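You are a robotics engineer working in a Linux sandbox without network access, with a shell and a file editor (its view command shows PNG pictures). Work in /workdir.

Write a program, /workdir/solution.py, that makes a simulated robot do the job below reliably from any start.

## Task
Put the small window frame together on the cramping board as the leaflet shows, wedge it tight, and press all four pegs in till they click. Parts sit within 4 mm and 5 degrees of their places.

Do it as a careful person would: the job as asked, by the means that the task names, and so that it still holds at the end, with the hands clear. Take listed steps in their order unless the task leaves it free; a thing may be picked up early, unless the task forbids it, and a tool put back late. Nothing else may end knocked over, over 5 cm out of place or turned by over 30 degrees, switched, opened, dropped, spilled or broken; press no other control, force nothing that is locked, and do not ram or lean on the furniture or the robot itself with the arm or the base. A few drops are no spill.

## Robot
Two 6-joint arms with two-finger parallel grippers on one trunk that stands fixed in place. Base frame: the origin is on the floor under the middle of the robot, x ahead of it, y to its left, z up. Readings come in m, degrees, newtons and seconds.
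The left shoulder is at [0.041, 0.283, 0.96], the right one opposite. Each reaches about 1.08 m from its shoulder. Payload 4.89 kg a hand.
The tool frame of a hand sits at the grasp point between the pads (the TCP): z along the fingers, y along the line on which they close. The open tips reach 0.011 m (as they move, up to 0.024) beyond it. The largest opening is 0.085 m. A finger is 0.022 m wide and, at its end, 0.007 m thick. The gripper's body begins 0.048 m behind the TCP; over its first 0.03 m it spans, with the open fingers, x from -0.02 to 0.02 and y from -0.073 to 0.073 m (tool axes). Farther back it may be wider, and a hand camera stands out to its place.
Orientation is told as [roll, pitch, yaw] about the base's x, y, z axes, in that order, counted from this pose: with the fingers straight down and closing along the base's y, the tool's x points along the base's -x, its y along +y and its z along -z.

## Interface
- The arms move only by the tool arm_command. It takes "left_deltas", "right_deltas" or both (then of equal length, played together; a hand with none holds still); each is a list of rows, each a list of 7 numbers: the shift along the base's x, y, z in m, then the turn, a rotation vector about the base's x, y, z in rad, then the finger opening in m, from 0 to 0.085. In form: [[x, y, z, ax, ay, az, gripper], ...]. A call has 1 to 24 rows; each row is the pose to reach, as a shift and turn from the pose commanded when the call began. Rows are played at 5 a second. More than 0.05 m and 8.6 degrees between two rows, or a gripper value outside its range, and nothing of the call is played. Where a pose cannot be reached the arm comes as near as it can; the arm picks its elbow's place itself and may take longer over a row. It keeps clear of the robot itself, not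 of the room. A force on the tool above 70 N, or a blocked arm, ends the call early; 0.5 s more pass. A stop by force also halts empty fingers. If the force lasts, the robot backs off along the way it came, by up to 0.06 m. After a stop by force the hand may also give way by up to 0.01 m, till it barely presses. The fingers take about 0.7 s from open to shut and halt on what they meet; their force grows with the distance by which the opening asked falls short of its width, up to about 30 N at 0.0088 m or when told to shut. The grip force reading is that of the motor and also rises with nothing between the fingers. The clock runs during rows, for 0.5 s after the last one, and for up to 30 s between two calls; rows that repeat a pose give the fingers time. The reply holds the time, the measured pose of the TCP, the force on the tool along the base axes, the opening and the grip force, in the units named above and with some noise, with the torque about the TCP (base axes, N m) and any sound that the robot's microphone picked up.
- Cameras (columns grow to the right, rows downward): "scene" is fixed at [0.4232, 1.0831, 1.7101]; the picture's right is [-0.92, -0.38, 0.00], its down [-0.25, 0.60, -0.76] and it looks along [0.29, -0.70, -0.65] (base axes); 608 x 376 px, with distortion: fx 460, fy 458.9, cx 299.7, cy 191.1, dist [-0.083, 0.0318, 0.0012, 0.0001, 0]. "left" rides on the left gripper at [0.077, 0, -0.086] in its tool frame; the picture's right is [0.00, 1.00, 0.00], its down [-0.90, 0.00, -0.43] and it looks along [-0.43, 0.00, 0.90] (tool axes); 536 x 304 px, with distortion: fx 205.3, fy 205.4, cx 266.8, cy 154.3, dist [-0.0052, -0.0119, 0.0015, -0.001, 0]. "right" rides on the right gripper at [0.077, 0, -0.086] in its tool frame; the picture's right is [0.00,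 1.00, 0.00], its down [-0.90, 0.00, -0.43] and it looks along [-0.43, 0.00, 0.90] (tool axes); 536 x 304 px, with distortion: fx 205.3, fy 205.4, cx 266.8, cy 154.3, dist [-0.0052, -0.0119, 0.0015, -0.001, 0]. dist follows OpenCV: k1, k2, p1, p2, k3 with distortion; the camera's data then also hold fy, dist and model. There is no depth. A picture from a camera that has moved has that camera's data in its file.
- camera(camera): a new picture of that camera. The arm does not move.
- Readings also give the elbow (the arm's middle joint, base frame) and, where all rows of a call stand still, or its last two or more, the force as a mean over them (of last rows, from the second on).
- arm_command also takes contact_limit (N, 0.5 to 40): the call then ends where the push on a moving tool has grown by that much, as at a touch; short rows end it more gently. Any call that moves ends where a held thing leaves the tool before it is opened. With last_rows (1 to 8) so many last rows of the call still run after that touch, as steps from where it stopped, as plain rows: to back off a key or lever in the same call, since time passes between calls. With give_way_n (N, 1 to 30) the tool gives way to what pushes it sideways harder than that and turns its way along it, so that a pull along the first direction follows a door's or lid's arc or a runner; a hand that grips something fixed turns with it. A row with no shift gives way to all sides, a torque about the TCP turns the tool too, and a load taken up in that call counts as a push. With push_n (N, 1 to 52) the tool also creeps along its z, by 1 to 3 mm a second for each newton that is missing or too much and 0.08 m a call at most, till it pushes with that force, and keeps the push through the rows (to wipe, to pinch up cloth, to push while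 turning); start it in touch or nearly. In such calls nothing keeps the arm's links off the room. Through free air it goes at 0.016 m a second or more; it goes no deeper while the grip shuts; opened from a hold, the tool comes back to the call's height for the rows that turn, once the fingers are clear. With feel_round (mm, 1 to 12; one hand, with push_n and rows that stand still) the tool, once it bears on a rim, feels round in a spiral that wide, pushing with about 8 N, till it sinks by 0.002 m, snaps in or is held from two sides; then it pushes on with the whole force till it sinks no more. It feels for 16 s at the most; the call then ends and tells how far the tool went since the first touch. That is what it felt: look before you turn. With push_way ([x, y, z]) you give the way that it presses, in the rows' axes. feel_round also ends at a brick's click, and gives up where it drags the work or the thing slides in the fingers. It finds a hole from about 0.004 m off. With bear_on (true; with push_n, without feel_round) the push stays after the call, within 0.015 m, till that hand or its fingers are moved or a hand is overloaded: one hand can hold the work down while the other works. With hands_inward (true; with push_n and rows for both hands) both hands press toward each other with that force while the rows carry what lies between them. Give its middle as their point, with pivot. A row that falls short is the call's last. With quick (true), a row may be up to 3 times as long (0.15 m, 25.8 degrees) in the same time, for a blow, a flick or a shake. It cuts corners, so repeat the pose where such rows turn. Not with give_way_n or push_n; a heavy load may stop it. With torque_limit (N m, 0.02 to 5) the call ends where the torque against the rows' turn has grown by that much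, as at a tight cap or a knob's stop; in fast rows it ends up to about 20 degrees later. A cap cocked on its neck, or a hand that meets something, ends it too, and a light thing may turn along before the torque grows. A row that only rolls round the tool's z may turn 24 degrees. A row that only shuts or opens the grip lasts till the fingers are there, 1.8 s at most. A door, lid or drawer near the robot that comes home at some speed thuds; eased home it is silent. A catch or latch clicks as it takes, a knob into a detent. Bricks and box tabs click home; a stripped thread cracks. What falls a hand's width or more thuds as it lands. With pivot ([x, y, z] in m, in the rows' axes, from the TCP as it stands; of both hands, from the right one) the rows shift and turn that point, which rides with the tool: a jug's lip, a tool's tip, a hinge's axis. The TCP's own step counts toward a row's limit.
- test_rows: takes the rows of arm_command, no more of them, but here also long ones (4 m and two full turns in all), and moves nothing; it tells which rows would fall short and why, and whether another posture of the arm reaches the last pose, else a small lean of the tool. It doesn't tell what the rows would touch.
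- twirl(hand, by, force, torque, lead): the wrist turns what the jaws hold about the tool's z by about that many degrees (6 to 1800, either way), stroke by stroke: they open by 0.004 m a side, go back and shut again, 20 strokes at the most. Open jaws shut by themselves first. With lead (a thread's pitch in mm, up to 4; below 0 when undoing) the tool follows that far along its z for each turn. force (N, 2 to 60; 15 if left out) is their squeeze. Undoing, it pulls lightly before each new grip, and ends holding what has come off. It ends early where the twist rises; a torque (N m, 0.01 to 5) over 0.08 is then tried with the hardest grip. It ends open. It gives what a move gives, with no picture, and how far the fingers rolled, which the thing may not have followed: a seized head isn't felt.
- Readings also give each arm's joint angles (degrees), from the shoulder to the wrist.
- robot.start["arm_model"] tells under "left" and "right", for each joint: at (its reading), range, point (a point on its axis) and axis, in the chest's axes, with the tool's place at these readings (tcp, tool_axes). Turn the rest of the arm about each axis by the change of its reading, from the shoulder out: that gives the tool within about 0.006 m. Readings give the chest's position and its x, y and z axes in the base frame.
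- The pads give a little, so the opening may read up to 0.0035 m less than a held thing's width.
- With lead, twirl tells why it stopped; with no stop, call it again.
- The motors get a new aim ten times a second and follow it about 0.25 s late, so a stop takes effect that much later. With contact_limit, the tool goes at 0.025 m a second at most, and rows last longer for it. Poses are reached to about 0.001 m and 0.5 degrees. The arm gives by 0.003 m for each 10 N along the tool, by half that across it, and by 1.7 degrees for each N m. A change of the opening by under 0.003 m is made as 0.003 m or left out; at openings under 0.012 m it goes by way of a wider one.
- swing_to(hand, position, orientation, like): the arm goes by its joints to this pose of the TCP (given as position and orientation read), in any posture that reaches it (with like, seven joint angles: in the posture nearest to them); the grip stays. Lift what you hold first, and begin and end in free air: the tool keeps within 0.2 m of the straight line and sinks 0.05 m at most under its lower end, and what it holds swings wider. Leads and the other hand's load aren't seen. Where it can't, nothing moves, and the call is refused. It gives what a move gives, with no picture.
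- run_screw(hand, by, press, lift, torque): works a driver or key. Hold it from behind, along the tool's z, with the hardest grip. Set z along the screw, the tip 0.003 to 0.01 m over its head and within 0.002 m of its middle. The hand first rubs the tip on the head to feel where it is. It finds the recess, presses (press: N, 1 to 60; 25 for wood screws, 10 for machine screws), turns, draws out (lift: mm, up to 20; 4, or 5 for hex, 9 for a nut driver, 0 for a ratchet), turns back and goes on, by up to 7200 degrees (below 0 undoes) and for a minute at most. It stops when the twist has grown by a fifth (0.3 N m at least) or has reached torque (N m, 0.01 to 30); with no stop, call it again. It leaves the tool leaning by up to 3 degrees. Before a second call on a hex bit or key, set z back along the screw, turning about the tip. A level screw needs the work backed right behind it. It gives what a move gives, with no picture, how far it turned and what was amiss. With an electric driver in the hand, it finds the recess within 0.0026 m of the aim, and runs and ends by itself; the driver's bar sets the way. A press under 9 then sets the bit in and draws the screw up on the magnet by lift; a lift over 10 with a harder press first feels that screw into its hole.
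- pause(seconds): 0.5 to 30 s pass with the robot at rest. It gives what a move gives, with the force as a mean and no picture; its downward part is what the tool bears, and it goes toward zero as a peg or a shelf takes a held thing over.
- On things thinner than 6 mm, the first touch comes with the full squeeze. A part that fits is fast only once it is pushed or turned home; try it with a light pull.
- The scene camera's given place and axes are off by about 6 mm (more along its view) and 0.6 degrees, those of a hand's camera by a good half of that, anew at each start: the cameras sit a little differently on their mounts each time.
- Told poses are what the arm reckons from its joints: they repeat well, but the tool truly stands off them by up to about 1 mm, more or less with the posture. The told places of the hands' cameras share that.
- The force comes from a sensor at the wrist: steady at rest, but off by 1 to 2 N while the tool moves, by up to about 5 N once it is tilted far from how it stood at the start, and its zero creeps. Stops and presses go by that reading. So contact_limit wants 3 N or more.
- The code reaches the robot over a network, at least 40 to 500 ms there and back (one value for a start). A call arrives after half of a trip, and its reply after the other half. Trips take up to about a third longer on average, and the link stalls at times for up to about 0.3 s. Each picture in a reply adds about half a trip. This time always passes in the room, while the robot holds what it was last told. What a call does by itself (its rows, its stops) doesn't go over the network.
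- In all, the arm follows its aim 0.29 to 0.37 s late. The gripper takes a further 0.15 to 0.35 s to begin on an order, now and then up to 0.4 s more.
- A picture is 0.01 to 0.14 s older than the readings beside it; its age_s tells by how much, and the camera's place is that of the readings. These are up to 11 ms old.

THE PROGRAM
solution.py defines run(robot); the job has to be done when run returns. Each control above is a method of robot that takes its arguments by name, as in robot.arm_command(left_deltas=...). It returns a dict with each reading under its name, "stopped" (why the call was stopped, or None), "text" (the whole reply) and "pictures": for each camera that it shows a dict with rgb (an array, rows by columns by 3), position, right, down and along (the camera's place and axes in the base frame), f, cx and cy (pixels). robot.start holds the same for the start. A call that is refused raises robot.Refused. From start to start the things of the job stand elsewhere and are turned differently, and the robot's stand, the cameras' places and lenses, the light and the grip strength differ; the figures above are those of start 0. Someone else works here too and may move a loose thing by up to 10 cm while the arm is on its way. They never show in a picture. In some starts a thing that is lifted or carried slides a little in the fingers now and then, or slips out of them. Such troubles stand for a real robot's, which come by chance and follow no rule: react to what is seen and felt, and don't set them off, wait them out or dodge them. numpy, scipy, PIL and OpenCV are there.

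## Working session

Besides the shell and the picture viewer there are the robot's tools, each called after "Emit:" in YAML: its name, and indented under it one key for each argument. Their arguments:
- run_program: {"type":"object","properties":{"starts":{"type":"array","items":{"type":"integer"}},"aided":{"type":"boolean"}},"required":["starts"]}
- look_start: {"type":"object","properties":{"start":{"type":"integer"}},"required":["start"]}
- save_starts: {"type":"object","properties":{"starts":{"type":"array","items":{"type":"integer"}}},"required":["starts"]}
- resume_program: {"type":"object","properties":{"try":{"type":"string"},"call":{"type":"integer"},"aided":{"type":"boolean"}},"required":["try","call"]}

Start 0 reads:
time: 0.0
left_position: [0.515, 0.2207, 1.0244]
left_orientation: [0.0, 0.1, -0.1]
left_ft_force: [-0.2, -0.1, 0.0]
left_ft_torque: [0.01, -0.02, 0.0]
left_width: 0.0852
left_finger_force: 0.0
left_joint angles: [8.0, 0.7, 0.0, 106.9, 107.5, 90.0, 7.9]
left_elbow: [0.064, 0.4119, 1.3852]
right_position: [0.5186, -0.2121, 1.0952]
right_orientation: [0.0, 0.0, 0.0]
right_ft_force: [-0.1, 0.0, 0.0]
right_ft_torque: [0.01, -0.02, 0.0]
right_width: 0.0852
right_finger_force: 0.0
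right_joint angles: [8.9, -0.5, 0.0, 97.5, 97.0, 90.0, 8.9]
right_elbow: [0.055, -0.4139, 1.3849]
chest position: [0.0001, -0.0001, 0.9599]
chest axes: [[1.0, 0.0, 0.0], [0.0, 1.0, 0.0], [0.0, 0.0, 1.0]]
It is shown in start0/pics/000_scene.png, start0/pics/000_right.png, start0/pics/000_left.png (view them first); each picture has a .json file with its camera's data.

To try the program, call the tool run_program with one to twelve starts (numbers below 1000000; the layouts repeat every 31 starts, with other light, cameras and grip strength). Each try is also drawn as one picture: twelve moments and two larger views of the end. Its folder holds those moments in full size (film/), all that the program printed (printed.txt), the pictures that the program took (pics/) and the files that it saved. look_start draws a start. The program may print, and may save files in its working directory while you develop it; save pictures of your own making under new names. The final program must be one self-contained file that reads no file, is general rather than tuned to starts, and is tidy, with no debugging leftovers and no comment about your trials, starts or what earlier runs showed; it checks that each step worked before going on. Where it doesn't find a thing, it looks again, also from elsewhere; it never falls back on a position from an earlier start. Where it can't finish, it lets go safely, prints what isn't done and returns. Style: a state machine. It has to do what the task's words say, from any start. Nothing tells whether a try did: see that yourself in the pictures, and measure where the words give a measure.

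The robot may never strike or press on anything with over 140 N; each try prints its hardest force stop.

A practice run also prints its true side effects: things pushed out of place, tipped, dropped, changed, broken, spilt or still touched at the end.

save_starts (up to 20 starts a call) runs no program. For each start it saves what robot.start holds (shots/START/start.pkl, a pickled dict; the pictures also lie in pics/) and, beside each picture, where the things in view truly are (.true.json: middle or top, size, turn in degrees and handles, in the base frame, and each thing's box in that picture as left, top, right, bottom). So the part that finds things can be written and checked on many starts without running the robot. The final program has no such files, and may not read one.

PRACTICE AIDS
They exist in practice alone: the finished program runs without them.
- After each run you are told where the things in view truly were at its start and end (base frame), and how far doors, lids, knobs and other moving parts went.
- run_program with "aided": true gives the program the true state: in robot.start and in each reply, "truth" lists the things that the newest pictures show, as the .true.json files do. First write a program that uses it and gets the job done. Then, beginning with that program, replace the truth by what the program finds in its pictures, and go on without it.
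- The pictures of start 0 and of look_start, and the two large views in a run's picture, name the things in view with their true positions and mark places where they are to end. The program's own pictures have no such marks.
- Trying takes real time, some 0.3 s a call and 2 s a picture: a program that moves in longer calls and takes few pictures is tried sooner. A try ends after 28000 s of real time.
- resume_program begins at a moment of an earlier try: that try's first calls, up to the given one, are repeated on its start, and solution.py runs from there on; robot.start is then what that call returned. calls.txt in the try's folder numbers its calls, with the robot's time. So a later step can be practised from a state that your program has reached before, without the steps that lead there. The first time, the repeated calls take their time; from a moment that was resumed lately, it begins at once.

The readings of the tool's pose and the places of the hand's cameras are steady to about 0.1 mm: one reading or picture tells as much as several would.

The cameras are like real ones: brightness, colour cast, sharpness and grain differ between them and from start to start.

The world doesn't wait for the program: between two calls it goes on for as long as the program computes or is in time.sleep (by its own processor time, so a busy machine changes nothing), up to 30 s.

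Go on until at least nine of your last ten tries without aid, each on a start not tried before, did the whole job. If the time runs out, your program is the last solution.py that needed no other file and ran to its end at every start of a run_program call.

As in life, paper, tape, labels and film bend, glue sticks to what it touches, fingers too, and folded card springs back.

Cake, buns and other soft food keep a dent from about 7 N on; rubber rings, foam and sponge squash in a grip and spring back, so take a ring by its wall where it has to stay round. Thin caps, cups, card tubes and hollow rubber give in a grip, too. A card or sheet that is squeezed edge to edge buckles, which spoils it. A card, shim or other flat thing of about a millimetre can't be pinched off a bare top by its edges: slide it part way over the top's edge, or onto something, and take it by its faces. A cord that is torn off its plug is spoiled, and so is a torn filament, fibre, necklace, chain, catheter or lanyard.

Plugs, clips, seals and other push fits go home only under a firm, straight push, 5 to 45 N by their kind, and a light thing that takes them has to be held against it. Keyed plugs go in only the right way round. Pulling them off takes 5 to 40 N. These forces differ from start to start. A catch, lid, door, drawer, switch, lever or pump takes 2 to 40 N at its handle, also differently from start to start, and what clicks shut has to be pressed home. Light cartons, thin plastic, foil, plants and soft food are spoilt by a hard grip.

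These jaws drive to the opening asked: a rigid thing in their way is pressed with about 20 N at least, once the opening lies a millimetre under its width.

```bash
cd /workdir; ls -laR . | head -50; cat start0/pics/*.json; nproc; free -g; python3 -c "import cv2, scipy, numpy; print(cv2.__version__, scipy.__version__, numpy.__version__)"
```

```text
.:
total 16
drwxr-xr-x  4 agent agent 4096 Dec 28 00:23 .
drwxr-xr-x 22 root  root  4096 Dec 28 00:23 ..
drwxr-xr-x  2 agent agent 4096 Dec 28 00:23 pics
drwxr-xr-x  3 agent agent 4096 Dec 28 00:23 start0

./pics:
total 8
drwxr-xr-x 2 agent agent 4096 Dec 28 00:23 .
drwxr-xr-x 4 agent agent 4096 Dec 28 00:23 ..

./start0:
total 12
drwxr-xr-x 3 agent agent 4096 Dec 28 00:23 .
drwxr-xr-x 4 agent agent 4096 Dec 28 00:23 ..
drwxr-xr-x 2 agent agent 4096 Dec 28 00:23 pics

./start0/pics:
total 844
drwxr-xr-x 2 agent agent   4096 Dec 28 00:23 .
drwxr-xr-x 3 agent agent   4096 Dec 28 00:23 ..
-rw-r--r-- 1 agent agent    273 Jan  1  1970 000_left.json
-rw-r--r-- 1 agent agent 245349 Jan  1  1970 000_left.png
-rw-r--r-- 1 agent agent    274 Jan  1  1970 000_right.json
-rw-r--r-- 1 agent agent 259474 Jan  1  1970 000_right.png
-rw-r--r-- 1 agent agent    276 Jan  1  1970 000_scene.json
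-rw-r--r-- 1 agent agent 333741 Jan  1  1970 000_scene.png
{"position": [0.4377, 0.22, 1.1096], "right": [0.0005, 1.0, 0.0001], "down": [0.9026, -0.0005, 0.4305], "along": [0.4305, -0.0001, -0.9026], "f": 205.3, "cx": 266.8, "cy": 154.3, "fy": 205.4, "dist": [-0.0052, -0.0119, 0.0015, -0.001, 0], "model": "radial", "age_s": 0.105}{"position": [0.442, -0.2125, 1.1814], "right": [-0.0003, 1.0, 0.0015], "down": [0.9025, -0.0004, 0.4308], "along": [0.4308, 0.0015, -0.9025], "f": 205.3, "cx": 266.8, "cy": 154.3, "fy": 205.4, "dist": [-0.0052, -0.0119, 0.0015, -0.001, 0], "model": "radial", "age_s": 0.08}{"position": [0.4232, 1.0831, 1.7101], "right": [-0.9241, -0.3822, 0.0], "down": [-0.2496, 0.6035, -0.7573], "along": [0.2894, -0.6998, -0.6531], "f": 460.0, "cx": 299.7, "cy": 191.1, "fy": 458.9, "dist": [-0.083, 0.0318, 0.0012, 0.0001, 0], "model": "radial", "age_s": 0.081}2
               total        used        free      shared  buff/cache   available
Mem:               3           0           3           0           0           3
Swap:              0           0           0
4.12.0 1.16.1 2.3.5
```

View /workdir/start0/pics/000_scene.png

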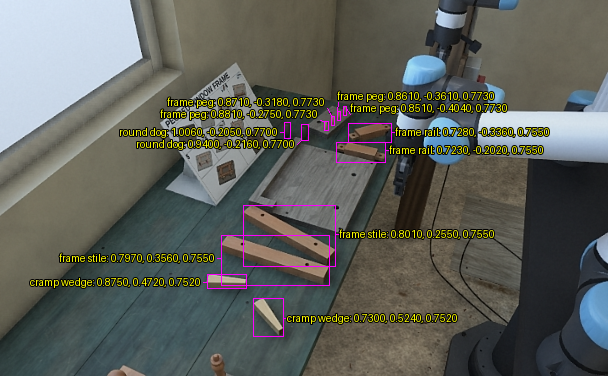

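View /workdir/start0/pics/000_right.png

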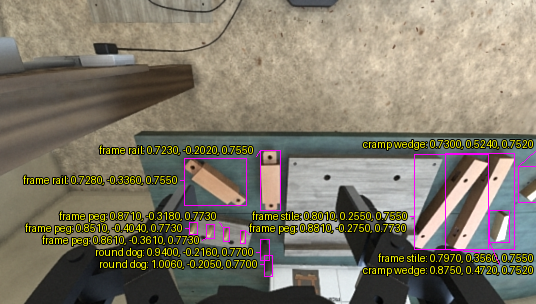

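View /workdir/start0/pics/000_left.png

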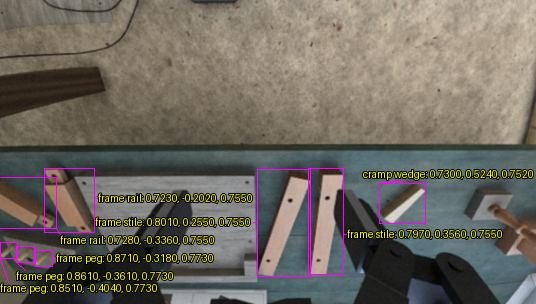

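Emit:
save_starts:
  starts: [0,1,2,3,4,5,6,7,8,9,10,11]

```text
shots/0: start.pkl, pics/000_scene.true.json, pics/000_right.true.json, pics/000_left.true.json
shots/1: start.pkl, pics/000_scene.true.json, pics/000_right.true.json, pics/000_left.true.json
shots/2: start.pkl, pics/000_scene.true.json, pics/000_right.true.json, pics/000_left.true.json
shots/3: start.pkl, pics/000_scene.true.json, pics/000_right.true.json, pics/000_left.true.json
shots/4: start.pkl, pics/000_scene.true.json, pics/000_right.true.json, pics/000_left.true.json
shots/5: start.pkl, pics/000_scene.true.json, pics/000_right.true.json, pics/000_left.true.json
shots/6: start.pkl, pics/000_scene.true.json, pics/000_right.true.json, pics/000_left.true.json
shots/7: start.pkl, pics/000_scene.true.json, pics/000_right.true.json, pics/000_left.true.json
shots/8: start.pkl, pics/000_scene.true.json, pics/000_right.true.json, pics/000_left.true.json
shots/9: start.pkl, pics/000_scene.true.json, pics/000_right.true.json, pics/000_left.true.json
shots/10: start.pkl, pics/000_scene.true.json, pics/000_right.true.json, pics/000_left.true.json
shots/11: start.pkl, pics/000_scene.true.json, pics/000_right.true.json, pics/000_left.true.json
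```

Emit:
look_start:
  start: 1

```text
time: 0.0
left_position: [0.664, 0.3881, 0.9976]
left_orientation: [0.0, 0.0, 0.0]
left_ft_force: [0.0, 0.0, 0.2]
left_ft_torque: [-0.01, 0.0, 0.0]
left_width: 0.0852
left_finger_force: 0.0
left_joint angles: [-9.8, 16.3, 0.0, 92.8, 109.1, 90.0, -9.8]
left_elbow: [0.1791, 0.4329, 1.3682]
right_position: [0.6481, -0.1968, 0.9964]
right_orientation: [0.0, 0.0, 0.0]
right_ft_force: [0.1, 0.2, 0.1]
right_ft_torque: [-0.02, 0.02, 0.0]
right_width: 0.0852
right_finger_force: 0.0
right_joint angles: [8.5, 19.5, 0.0, 88.6, 108.1, 90.0, 8.5]
right_elbow: [0.2001, -0.3919, 1.3609]
chest position: [-0.0, -0.0001, 0.96]
chest axes: [[1.0, 0.0, 0.0], [0.0, 1.0, 0.0], [0.0, 0.0, 1.0]]
pictures: runs/002_start1/pics/000_scene.png, runs/002_start1/pics/000_right.png, runs/002_start1/pics/000_left.png
```

```bash
cd /workdir; ls -R shots/0 runs; cat shots/0/pics/000_scene.true.json; python3 -c "
import pickle
d=pickle.load(open('shots/0/start.pkl','rb'))
for k,v in d.items():
    if k!='pictures': print(k,v)
for k,v in d['pictures'].items():
    print(k,{a:(b if a!='rgb' else b.shape) for a,b in v.items()})
"
```

```text
runs:
002_start1

runs/002_start1:
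pics

runs/002_start1/pics:
000_left.json
000_left.png
000_right.json
000_right.png
000_scene.json
000_scene.png

shots/0:
pics
start.pkl

shots/0/pics:
000_left.json
000_left.png
000_left.true.json
000_right.json
000_right.png
000_right.true.json
000_scene.json
000_scene.png
000_scene.true.json
{"time_s": 0.0, "things": [{"name": "frame stile", "centre": [0.801, 0.255, 0.755], "size": [0.3, 0.04, 0.03], "yaw": 166.0, "tilt": 0, "foot_top_z": [0.74, 0.77], "box": [243, 205, 335, 266]}, {"name": "frame rail", "centre": [0.723, -0.202, 0.755], "size": [0.17, 0.044, 0.03], "yaw": -178.0, "tilt": 0, "foot_top_z": [0.74, 0.77], "box": [336, 142, 385, 162]}, {"name": "cramp wedge", "centre": [0.73, 0.524, 0.752], "size": [0.1, 0.028, 0.024], "yaw": -32.0, "tilt": 0, "foot_top_z": [0.74, 0.764], "box": [253, 298, 283, 336]}, {"name": "frame stile", "centre": [0.797, 0.356, 0.755], "size": [0.3, 0.04, 0.03], "yaw": -179.0, "tilt": 0, "foot_top_z": [0.74, 0.77], "box": [221, 235, 329, 285]}, {"name": "frame rail", "centre": [0.728, -0.336, 0.755], "size": [0.17, 0.044, 0.03], "yaw": 47.0, "tilt": 0, "foot_top_z": [0.74, 0.77], "box": [348, 123, 391, 142]}, {"name": "cramp wedge", "centre": [0.875, 0.472, 0.752], "size": [0.1, 0.028, 0.024], "yaw": 18.0, "tilt": 0, "foot_top_z": [0.74, 0.764], "box": [207, 274, 246, 288]}, {"name": "round dog", "centre": [1.006, -0.205, 0.77], "size": [0.024, 0.024, 0.06], "yaw": 105.0, "tilt": 0, "foot_top_z": [0.74, 0.8], "box": [284, 122, 290, 138]}, {"name": "round dog", "centre": [0.94, -0.216, 0.77], "size": [0.024, 0.024, 0.06], "yaw": -174.0, "tilt": 0, "foot_top_z": [0.74, 0.8], "box": [301, 124, 308, 140]}, {"name": "frame peg", "centre": [0.881, -0.275, 0.773], "size": [0.01, 0.01, 0.05], "yaw": -13.0, "tilt": 0, "foot_top_z": [0.748, 0.798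], "box": [324, 121, 328, 130]}, {"name": "frame peg", "centre": [0.871, -0.318, 0.773], "size": [0.01, 0.01, 0.05], "yaw": -13.0, "tilt": 0, "foot_top_z": [0.748, 0.798], "box": [331, 116, 334, 125]}, {"name": "frame peg", "centre": [0.861, -0.361, 0.773], "size": [0.01, 0.01, 0.05], "yaw": -13.0, "tilt": 0, "foot_top_z": [0.748, 0.798], "box": [337, 111, 340, 120]}, {"name": "frame peg", "centre": [0.851, -0.404, 0.773], "size": [0.01, 0.01, 0.05], "yaw": -13.0, "tilt": 0, "foot_top_z": [0.748, 0.798], "box": [343, 106, 346, 115]}]}stopped None
text time: 0.0
left_position: [0.515, 0.2207, 1.0244]
left_orientation: [0.0, 0.1, -0.1]
left_ft_force: [-0.2, -0.1, 0.0]
left_ft_torque: [0.01, -0.02, 0.0]
left_width: 0.0852
left_finger_force: 0.0
left_joint angles: [8.0, 0.7, 0.0, 106.9, 107.5, 90.0, 7.9]
left_elbow: [0.064, 0.4119, 1.3852]
right_position: [0.5186, -0.2121, 1.0952]
right_orientation: [0.0, 0.0, 0.0]
right_ft_force: [-0.1, 0.0, 0.0]
right_ft_torque: [0.01, -0.02, 0.0]
right_width: 0.0852
right_finger_force: 0.0
right_joint angles: [8.9, -0.5, 0.0, 97.5, 97.0, 90.0, 8.9]
right_elbow: [0.055, -0.4139, 1.3849]
chest position: [0.0001, -0.0001, 0.9599]
chest axes: [[1.0, 0.0, 0.0], [0.0, 1.0, 0.0], [0.0, 0.0, 1.0]]
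time 0.0
left_position [0.515, 0.2207, 1.0244]
left_orientation [0.0, 0.1, -0.1]
left_ft_force [-0.2, -0.1, 0.0]
left_ft_torque [0.01, -0.02, 0.0]
left_width 0.0852
left_finger_force 0.0
left_joint angles [8.0, 0.7, 0.0, 106.9, 107.5, 90.0, 7.9]
left_elbow [0.064, 0.4119, 1.3852]
right_position [0.5186, -0.2121, 1.0952]
right_orientation [0.0, 0.0, 0.0]
right_ft_force [-0.1, 0.0, 0.0]
right_ft_torque [0.01, -0.02, 0.0]
right_width 0.0852
right_finger_force 0.0
right_joint angles [8.9, -0.5, 0.0, 97.5, 97.0, 90.0, 8.9]
right_elbow [0.055, -0.4139, 1.3849]
chest position [0.0001, -0.0001, 0.9599]
chest axes [[1.0, 0.0, 0.0], [0.0, 1.0, 0.0], [0.0, 0.0, 1.0]]
arm_model {'left': {'at': [7.99, 0.68, 0.01, 106.9, 107.51, 89.95, 7.93], 'range': [[-170.0, 170.0], [-95.0, 112.0], [0.0, 0.0], [2.0, 164.0], [-66.0, 273.0], [-170.0, 170.0], [-175.0, 175.0]], 'point': [[0.06, 0.42, 0.0], [0.0408, 0.2833, 0.0], [0.0408, 0.2833, 0.0], [0.064, 0.4124, 0.425], [0.4341, 0.3605, 0.3065], [0.4164, 0.2347, 0.3065], [0.5153, 0.2207, 0.2064]], 'axis': [[0.0, 0.0, -1.0], [0.1389, 0.9903, 0.0], [0.0, 0.0, 0.0], [0.1389, 0.9903, 0.0], [-0.1389, -0.9903, 0.0], [0.9903, -0.1389, -0.0012], [0.0013, 0.0007, 1.0]], 'slides': [False, False, False, False, False, False, False], 'tcp': [0.5151, 0.2206, 0.0644], 'tool_axes': [[-1.0, 0.0011, 0.0013], [0.0011, 1.0, -0.0007], [-0.0013, -0.0007, -1.0]]}, 'right': {'at': [8.95, -0.49, 0.0, 97.52, 96.99, 89.95, 8.94], 'range': [[-170.0, 170.0], [-95.0, 112.0], [0.0, 0.0], [2.0, 164.0], [-66.0, 273.0], [-170.0, 170.0], [-175.0, 175.0]], 'point': [[0.06, -0.42, 0.0], [0.0385, -0.2837, 0.0], [0.0385, -0.2837, 0.0], [0.0553, -0.4137, 0.425], [0.4396, -0.3531, 0.3771], [0.4199, -0.2277, 0.3771], [0.5186, -0.2121, 0.277]], 'axis': [[0.0, 0.0, 1.0], [-0.1555, 0.9878, 0.0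], [0.0, 0.0, 0.0], [-0.1555, 0.9878, 0.0], [0.1555, -0.9878, 0.0], [-0.9878, -0.1555, 0.0005], [-0.0006, 0.0007, -1.0]], 'slides': [False, False, False, False, False, False, False], 'tcp': [0.5185, -0.212, 0.135], 'tool_axes': [[-1.0, -0.0001, 0.0006], [-0.0001, 1.0, 0.0007], [-0.0006, 0.0007, -1.0]]}}
scene {'position': array([0.4232, 1.0831, 1.7101]), 'right': array([-0.9241, -0.3822,  0.    ]), 'down': array([-0.2496,  0.6035, -0.7573]), 'along': array([ 0.2894, -0.6998, -0.6531]), 'f': 460.0, 'cx': 299.7, 'cy': 191.1, 'fy': 458.9, 'dist': array([-0.083 ,  0.0318,  0.0012,  0.0001,  0.    ]), 'model': 'radial', 'age_s': 0.081, 'rgb': (376, 608, 3)}
right {'position': array([ 0.442 , -0.2125,  1.1814]), 'right': array([-3.0e-04,  1.0e+00,  1.5e-03]), 'down': array([ 9.025e-01, -4.000e-04,  4.308e-01]), 'along': array([ 0.4308,  0.0015, -0.9025]), 'f': 205.3, 'cx': 266.8, 'cy': 154.3, 'fy': 205.4, 'dist': array([-0.0052, -0.0119,  0.0015, -0.001 ,  0.    ]), 'model': 'radial', 'age_s': 0.08, 'rgb': (304, 536, 3)}
left {'position': array([0.4377, 0.22  , 1.1096]), 'right': array([5.e-04, 1.e+00, 1.e-04]), 'down': array([ 9.026e-01, -5.000e-04,  4.305e-01]), 'along': array([ 4.305e-01, -1.000e-04, -9.026e-01]), 'f': 205.3, 'cx': 266.8, 'cy': 154.3, 'fy': 205.4, 'dist': array([-0.0052, -0.0119,  0.0015, -0.001 ,  0.    ]), 'model': 'radial', 'age_s': 0.105, 'rgb': (304, 536, 3)}
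```

View /workdir/runs/002_start1/pics/000_scene.png

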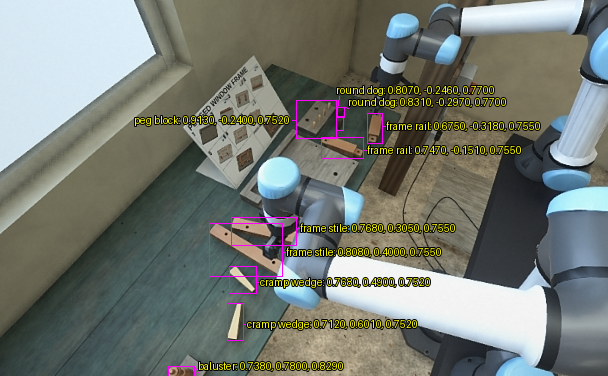

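```bash
cd /workdir; mkdir -p v; python3 -c "
import pickle,cv2,numpy as np
ims=[]
for s in range(12):
    d=pickle.load(open(f'shots/{s}/start.pkl','rb'))
    ims.append(d['pictures']['scene']['rgb'][:,:,::-1])
    print(s,d['pictures']['scene']['position'],d['left_position'],d['right_position'],d['chest position'])
cv2.imwrite('v/a.png',np.vstack([np.hstack(ims[i*3:i*3+3]) for i in range(4)]))
cv2.imwrite('v/b.png',cv2.resize(ims[0][40:350,140:440],None,fx=4,fy=4,interpolation=cv2.INTER_CUBIC))
"
python3 - <<'E'
import json,glob
for s in range(12):
    T={}
    for c in ['scene','left','right']:
        for t in json.load(open(f'/workdir/shots/{s}/pics/000_{c}.true.json'))['things']:
            T[(t['name'],tuple(t['centre']))]=t
    print(s)
    for k in sorted(T): 
        t=T[k]; print('  ',t['name'],t['centre'],t['size'],t['yaw'], {a:b for a,b in t.items() if a not in('name','centre','size','yaw','tilt','foot_top_z','box')})
E
```

```text
0 [0.4232 1.0831 1.7101] [0.515, 0.2207, 1.0244] [0.5186, -0.2121, 1.0952] [0.0001, -0.0001, 0.9599]
1 [0.4655 0.646  1.7463] [0.664, 0.3881, 0.9976] [0.6481, -0.1968, 0.9964] [-0.0, -0.0001, 0.96]
2 [0.503  0.4263 1.6984] [0.6501, 0.2379, 1.0419] [0.6175, -0.2678, 1.0549] [-0.0001, -0.0, 0.9598]
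3 [0.5996 0.7279 1.5449] [0.5244, 0.198, 1.0734] [0.6087, -0.2429, 1.0986] [0.0001, 0.0001, 0.9601]
4 [0.6725 0.8043 1.7953] [0.6593, 0.3428, 1.0131] [0.4285, -0.5658, 1.1267] [0.0, 0.0, 0.9599]
5 [ 0.628  -0.6682  1.6752] [0.6156, 0.1889, 1.0519] [0.6445, -0.3816, 1.0802] [-0.0, 0.0, 0.9601]
6 [ 0.5453 -0.2854  1.8515] [0.6452, 0.2358, 1.0293] [0.587, -0.3464, 0.9994] [0.0001, 0.0, 0.9601]
7 [ 0.5903 -1.238   1.5721] [0.5484, 0.117, 1.0181] [0.6085, -0.3435, 1.051] [-0.0001, -0.0001, 0.9599]
8 [0.5512 0.8462 1.4596] [0.5444, 0.27, 1.0359] [0.5738, -0.1797, 1.0767] [-0.0001, -0.0, 0.9599]
9 [-0.079   1.6273  1.2258] [0.6949, 0.3488, 1.0146] [0.6909, -0.2949, 1.0248] [0.0001, 0.0001, 0.96]
10 [ 0.641  -0.5495  1.7429] [0.5887, 0.2395, 1.077] [0.67, -0.3663, 1.0081] [-0.0, -0.0, 0.96]
11 [ 0.7362 -0.616   1.5714] [0.664, 0.4543, 0.9972] [0.5406, -0.1479, 1.0728] [0.0, 0.0, 0.96]
0
   cramp wedge [0.73, 0.524, 0.752] [0.1, 0.028, 0.024] -32.0 {}
   cramp wedge [0.875, 0.472, 0.752] [0.1, 0.028, 0.024] 18.0 {}
   frame peg [0.851, -0.404, 0.773] [0.01, 0.01, 0.05] -13.0 {}
   frame peg [0.861, -0.361, 0.773] [0.01, 0.01, 0.05] -13.0 {}
   frame peg [0.871, -0.318, 0.773] [0.01, 0.01, 0.05] -13.0 {}
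   frame peg [0.881, -0.275, 0.773] [0.01, 0.01, 0.05] -13.0 {}
   frame rail [0.723, -0.202, 0.755] [0.17, 0.044, 0.03] -178.0 {}
   frame rail [0.728, -0.336, 0.755] [0.17, 0.044, 0.03] 47.0 {}
   frame stile [0.797, 0.356, 0.755] [0.3, 0.04, 0.03] -179.0 {}
   frame stile [0.801, 0.255, 0.755] [0.3, 0.04, 0.03] 166.0 {}
   round dog [0.94, -0.216, 0.77] [0.024, 0.024, 0.06] -174.0 {}
   round dog [1.006, -0.205, 0.77] [0.024, 0.024, 0.06] 105.0 {}
1
   baluster [0.738, 0.78, 0.829] [0.026, 0.026, 0.155] -90.0 {}
   cramp wedge [0.712, 0.601, 0.752] [0.1, 0.028, 0.024] 114.0 {}
   cramp wedge [0.768, 0.49, 0.752] [0.1, 0.028, 0.024] -12.0 {}
   frame peg [0.889, -0.306, 0.773] [0.01, 0.01, 0.05] 0.0 {}
   frame peg [0.889, -0.262, 0.773] [0.01, 0.01, 0.05] 0.0 {}
   frame peg [0.889, -0.218, 0.773] [0.01, 0.01, 0.05] 0.0 {}
   frame peg [0.889, -0.174, 0.773] [0.01, 0.01, 0.05] 0.0 {}
   frame rail [0.675, -0.318, 0.755] [0.17, 0.044, 0.03] 105.0 {}
   frame rail [0.747, -0.151, 0.755] [0.17, 0.044, 0.03] 6.0 {}
   frame stile [0.768, 0.305, 0.755] [0.3, 0.04, 0.03] 17.0 {}
   frame stile [0.808, 0.4, 0.755] [0.3, 0.04, 0.03] 180.0 {}
   peg block [0.913, -0.24, 0.752] [0.18, 0.095, 0.024] -90.0 {}
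   round dog [0.807, -0.246, 0.77] [0.024, 0.024, 0.06] 122.0 {}
   round dog [0.831, -0.297, 0.77] [0.024, 0.024, 0.06] 61.0 {}
2
   cramp wedge [0.865, 0.332, 0.752] [0.1, 0.028, 0.024] 1.0 {}
   cramp wedge [0.877, 0.388, 0.752] [0.1, 0.028, 0.024] -12.0 {}
   frame peg [0.889, -0.458, 0.773] [0.01, 0.01, 0.05] 0.0 {}
   frame peg [0.889, -0.414, 0.773] [0.01, 0.01, 0.05] 0.0 {}
   frame peg [0.889, -0.37, 0.773] [0.01, 0.01, 0.05] 0.0 {}
   frame peg [0.889, -0.326, 0.773] [0.01, 0.01, 0.05] 0.0 {}
   frame rail [0.729, -0.358, 0.755] [0.17, 0.044, 0.03] -4.0 {}
   frame rail [0.762, -0.47, 0.755] [0.17, 0.044, 0.03] -161.0 {}
   frame stile [0.842, 0.151, 0.755] [0.3, 0.04, 0.03] 166.0 {}
   frame stile [0.911, 0.264, 0.755] [0.3, 0.04, 0.03] -177.0 {}
   peg block [0.913, -0.392, 0.752] [0.18, 0.095, 0.024] -90.0 {}
   round dog [0.892, -0.288, 0.752] [0.024, 0.024, 0.06] -93.0 {}
   round dog [0.996, -0.304, 0.77] [0.024, 0.024, 0.06] -125.0 {}
3
   cramp wedge [0.793, 0.467, 0.752] [0.1, 0.028, 0.024] 8.0 {}
   cramp wedge [0.871, 0.383, 0.752] [0.1, 0.028, 0.024] 2.0 {}
   frame peg [0.947, -0.382, 0.773] [0.01, 0.01, 0.05] -30.0 {}
   frame peg [0.969, -0.344, 0.773] [0.01, 0.01, 0.05] -30.0 {}
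   frame peg [0.991, -0.306, 0.773] [0.01, 0.01, 0.05] -30.0 {}
   frame peg [1.013, -0.267, 0.773] [0.01, 0.01, 0.05] -30.0 {}
   frame rail [0.729, -0.28, 0.755] [0.17, 0.044, 0.03] 6.0 {}
   frame rail [0.74, -0.444, 0.755] [0.17, 0.044, 0.03] 78.0 {}
   frame stile [0.808, 0.276, 0.755] [0.3, 0.04, 0.03] 177.0 {}
   frame stile [0.816, 0.197, 0.755] [0.3, 0.04, 0.03] 4.0 {}
   round dog [0.84, -0.353, 0.77] [0.024, 0.024, 0.06] 9.0 {}
   round dog [0.894, -0.47, 0.77] [0.024, 0.024, 0.06] -143.0 {}
4
   baluster [0.738, 0.73, 0.829] [0.026, 0.026, 0.155] -90.0 {}
   cramp wedge [0.794, 0.443, 0.752] [0.1, 0.028, 0.024] -2.0 {}
   cramp wedge [1.091, 0.359, 0.752] [0.1, 0.028, 0.024] 125.0 {}
   frame peg [0.873, -0.344, 0.773] [0.01, 0.01, 0.05] -3.0 {}
   frame peg [0.875, -0.3, 0.773] [0.01, 0.01, 0.05] -3.0 {}
   frame peg [0.877, -0.256, 0.773] [0.01, 0.01, 0.05] -3.0 {}
   frame peg [0.879, -0.212, 0.773] [0.01, 0.01, 0.05] -3.0 {}
   frame rail [0.717, -0.231, 0.755] [0.17, 0.044, 0.03] -13.0 {}
   frame rail [0.769, -0.404, 0.755] [0.17, 0.044, 0.03] -104.0 {}
   frame stile [0.77, 0.301, 0.755] [0.3, 0.04, 0.03] 19.0 {}
   frame stile [0.787, 0.58, 0.755] [0.3, 0.04, 0.03] -4.0 {}Traceback (most recent call last):
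  File "<stdin>", line 9, in <module>
KeyError: 'size'
```

View /workdir/v/a.png

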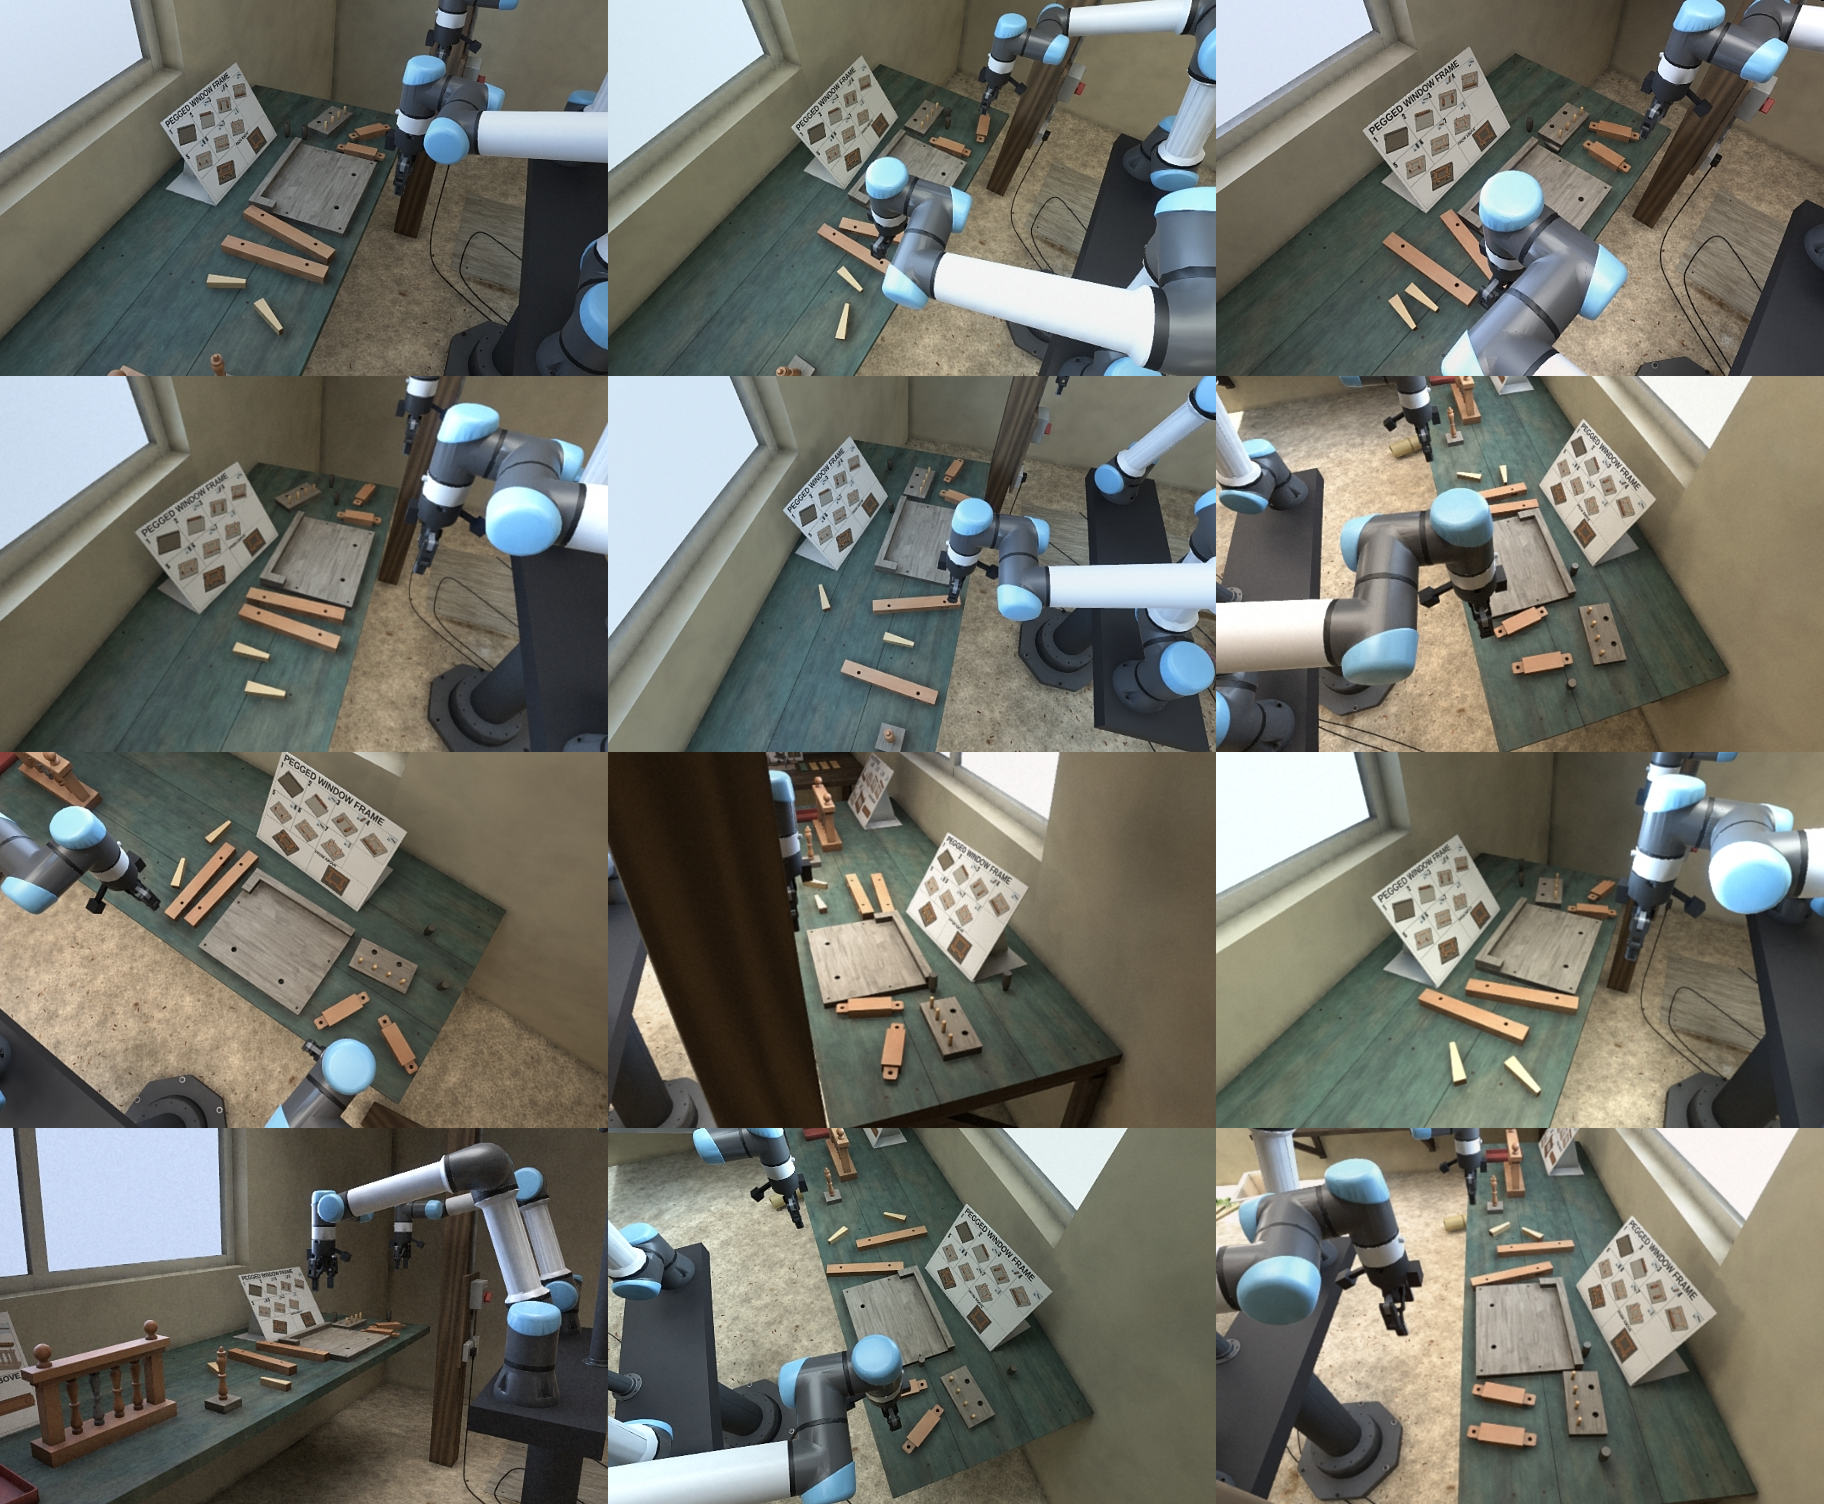

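View /workdir/v/b.png

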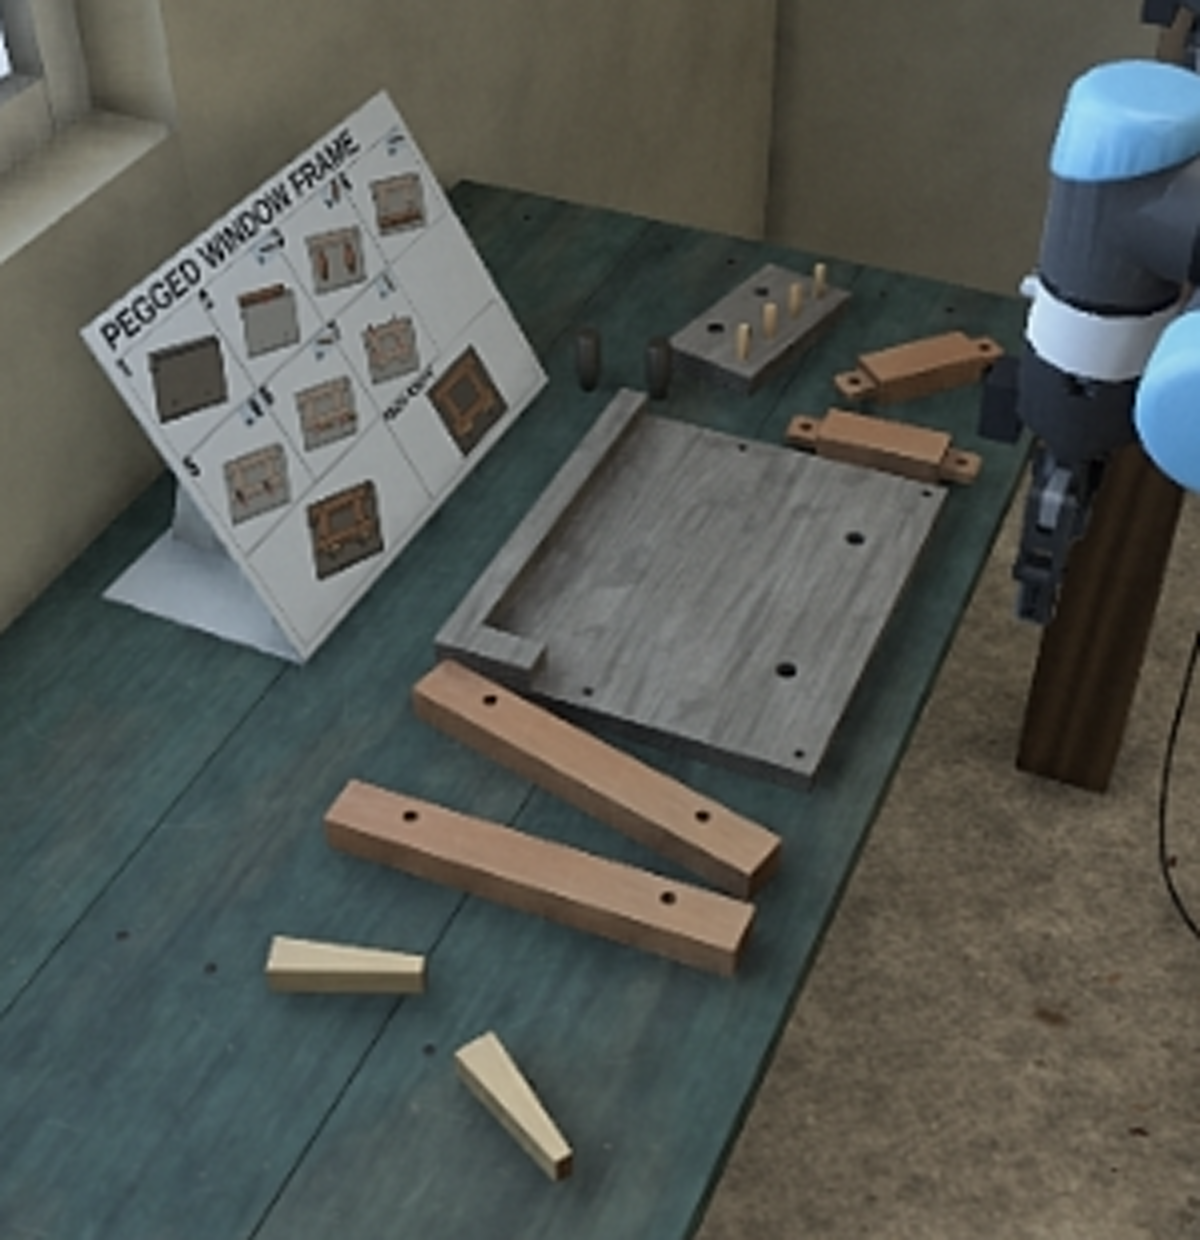

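Emit:
save_starts:
  starts: [12,13,14,15,16,17,18,19,20,21,22,23,24,25,26,27,28,29,30,31]

```text
shots/12: start.pkl, pics/000_scene.true.json, pics/000_right.true.json, pics/000_left.true.json
shots/13: start.pkl, pics/000_scene.true.json, pics/000_right.true.json, pics/000_left.true.json
shots/14: start.pkl, pics/000_scene.true.json, pics/000_right.true.json, pics/000_left.true.json
shots/15: start.pkl, pics/000_scene.true.json, pics/000_right.true.json, pics/000_left.true.json
shots/16: start.pkl, pics/000_scene.true.json, pics/000_right.true.json, pics/000_left.true.json
shots/17: start.pkl, pics/000_scene.true.json, pics/000_right.true.json, pics/000_left.true.json
shots/18: start.pkl, pics/000_scene.true.json, pics/000_right.true.json, pics/000_left.true.json
shots/19: start.pkl, pics/000_scene.true.json, pics/000_right.true.json, pics/000_left.true.json
shots/20: start.pkl, pics/000_scene.true.json, pics/000_right.true.json, pics/000_left.true.json
shots/21: start.pkl, pics/000_scene.true.json, pics/000_right.true.json, pics/000_left.true.json
shots/22: start.pkl, pics/000_scene.true.json, pics/000_right.true.json, pics/000_left.true.json
shots/23: start.pkl, pics/000_scene.true.json, pics/000_right.true.json, pics/000_left.true.json
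shots/24: start.pkl, pics/000_scene.true.json, pics/000_right.true.json, pics/000_left.true.json
shots/25: start.pkl, pics/000_scene.true.json, pics/000_right.true.json, pics/000_left.true.json
shots/26: start.pkl, pics/000_scene.true.json, pics/000_right.true.json, pics/000_left.true.json
shots/27: start.pkl, pics/000_scene.true.json, pics/000_right.true.json, pics/000_left.true.json
shots/28: start.pkl, pics/000_scene.true.json, pics/000_right.true.json, pics/000_left.true.json
shots/29: start.pkl, pics/000_scene.true.json, pics/000_right.true.json, pics/000_left.true.json
shots/30: start.pkl, pics/000_scene.true.json, pics/000_right.true.json, pics/000_left.true.json
shots/31: start.pkl, pics/000_scene.true.json, pics/000_right.true.json, pics/000_left.true.json
```

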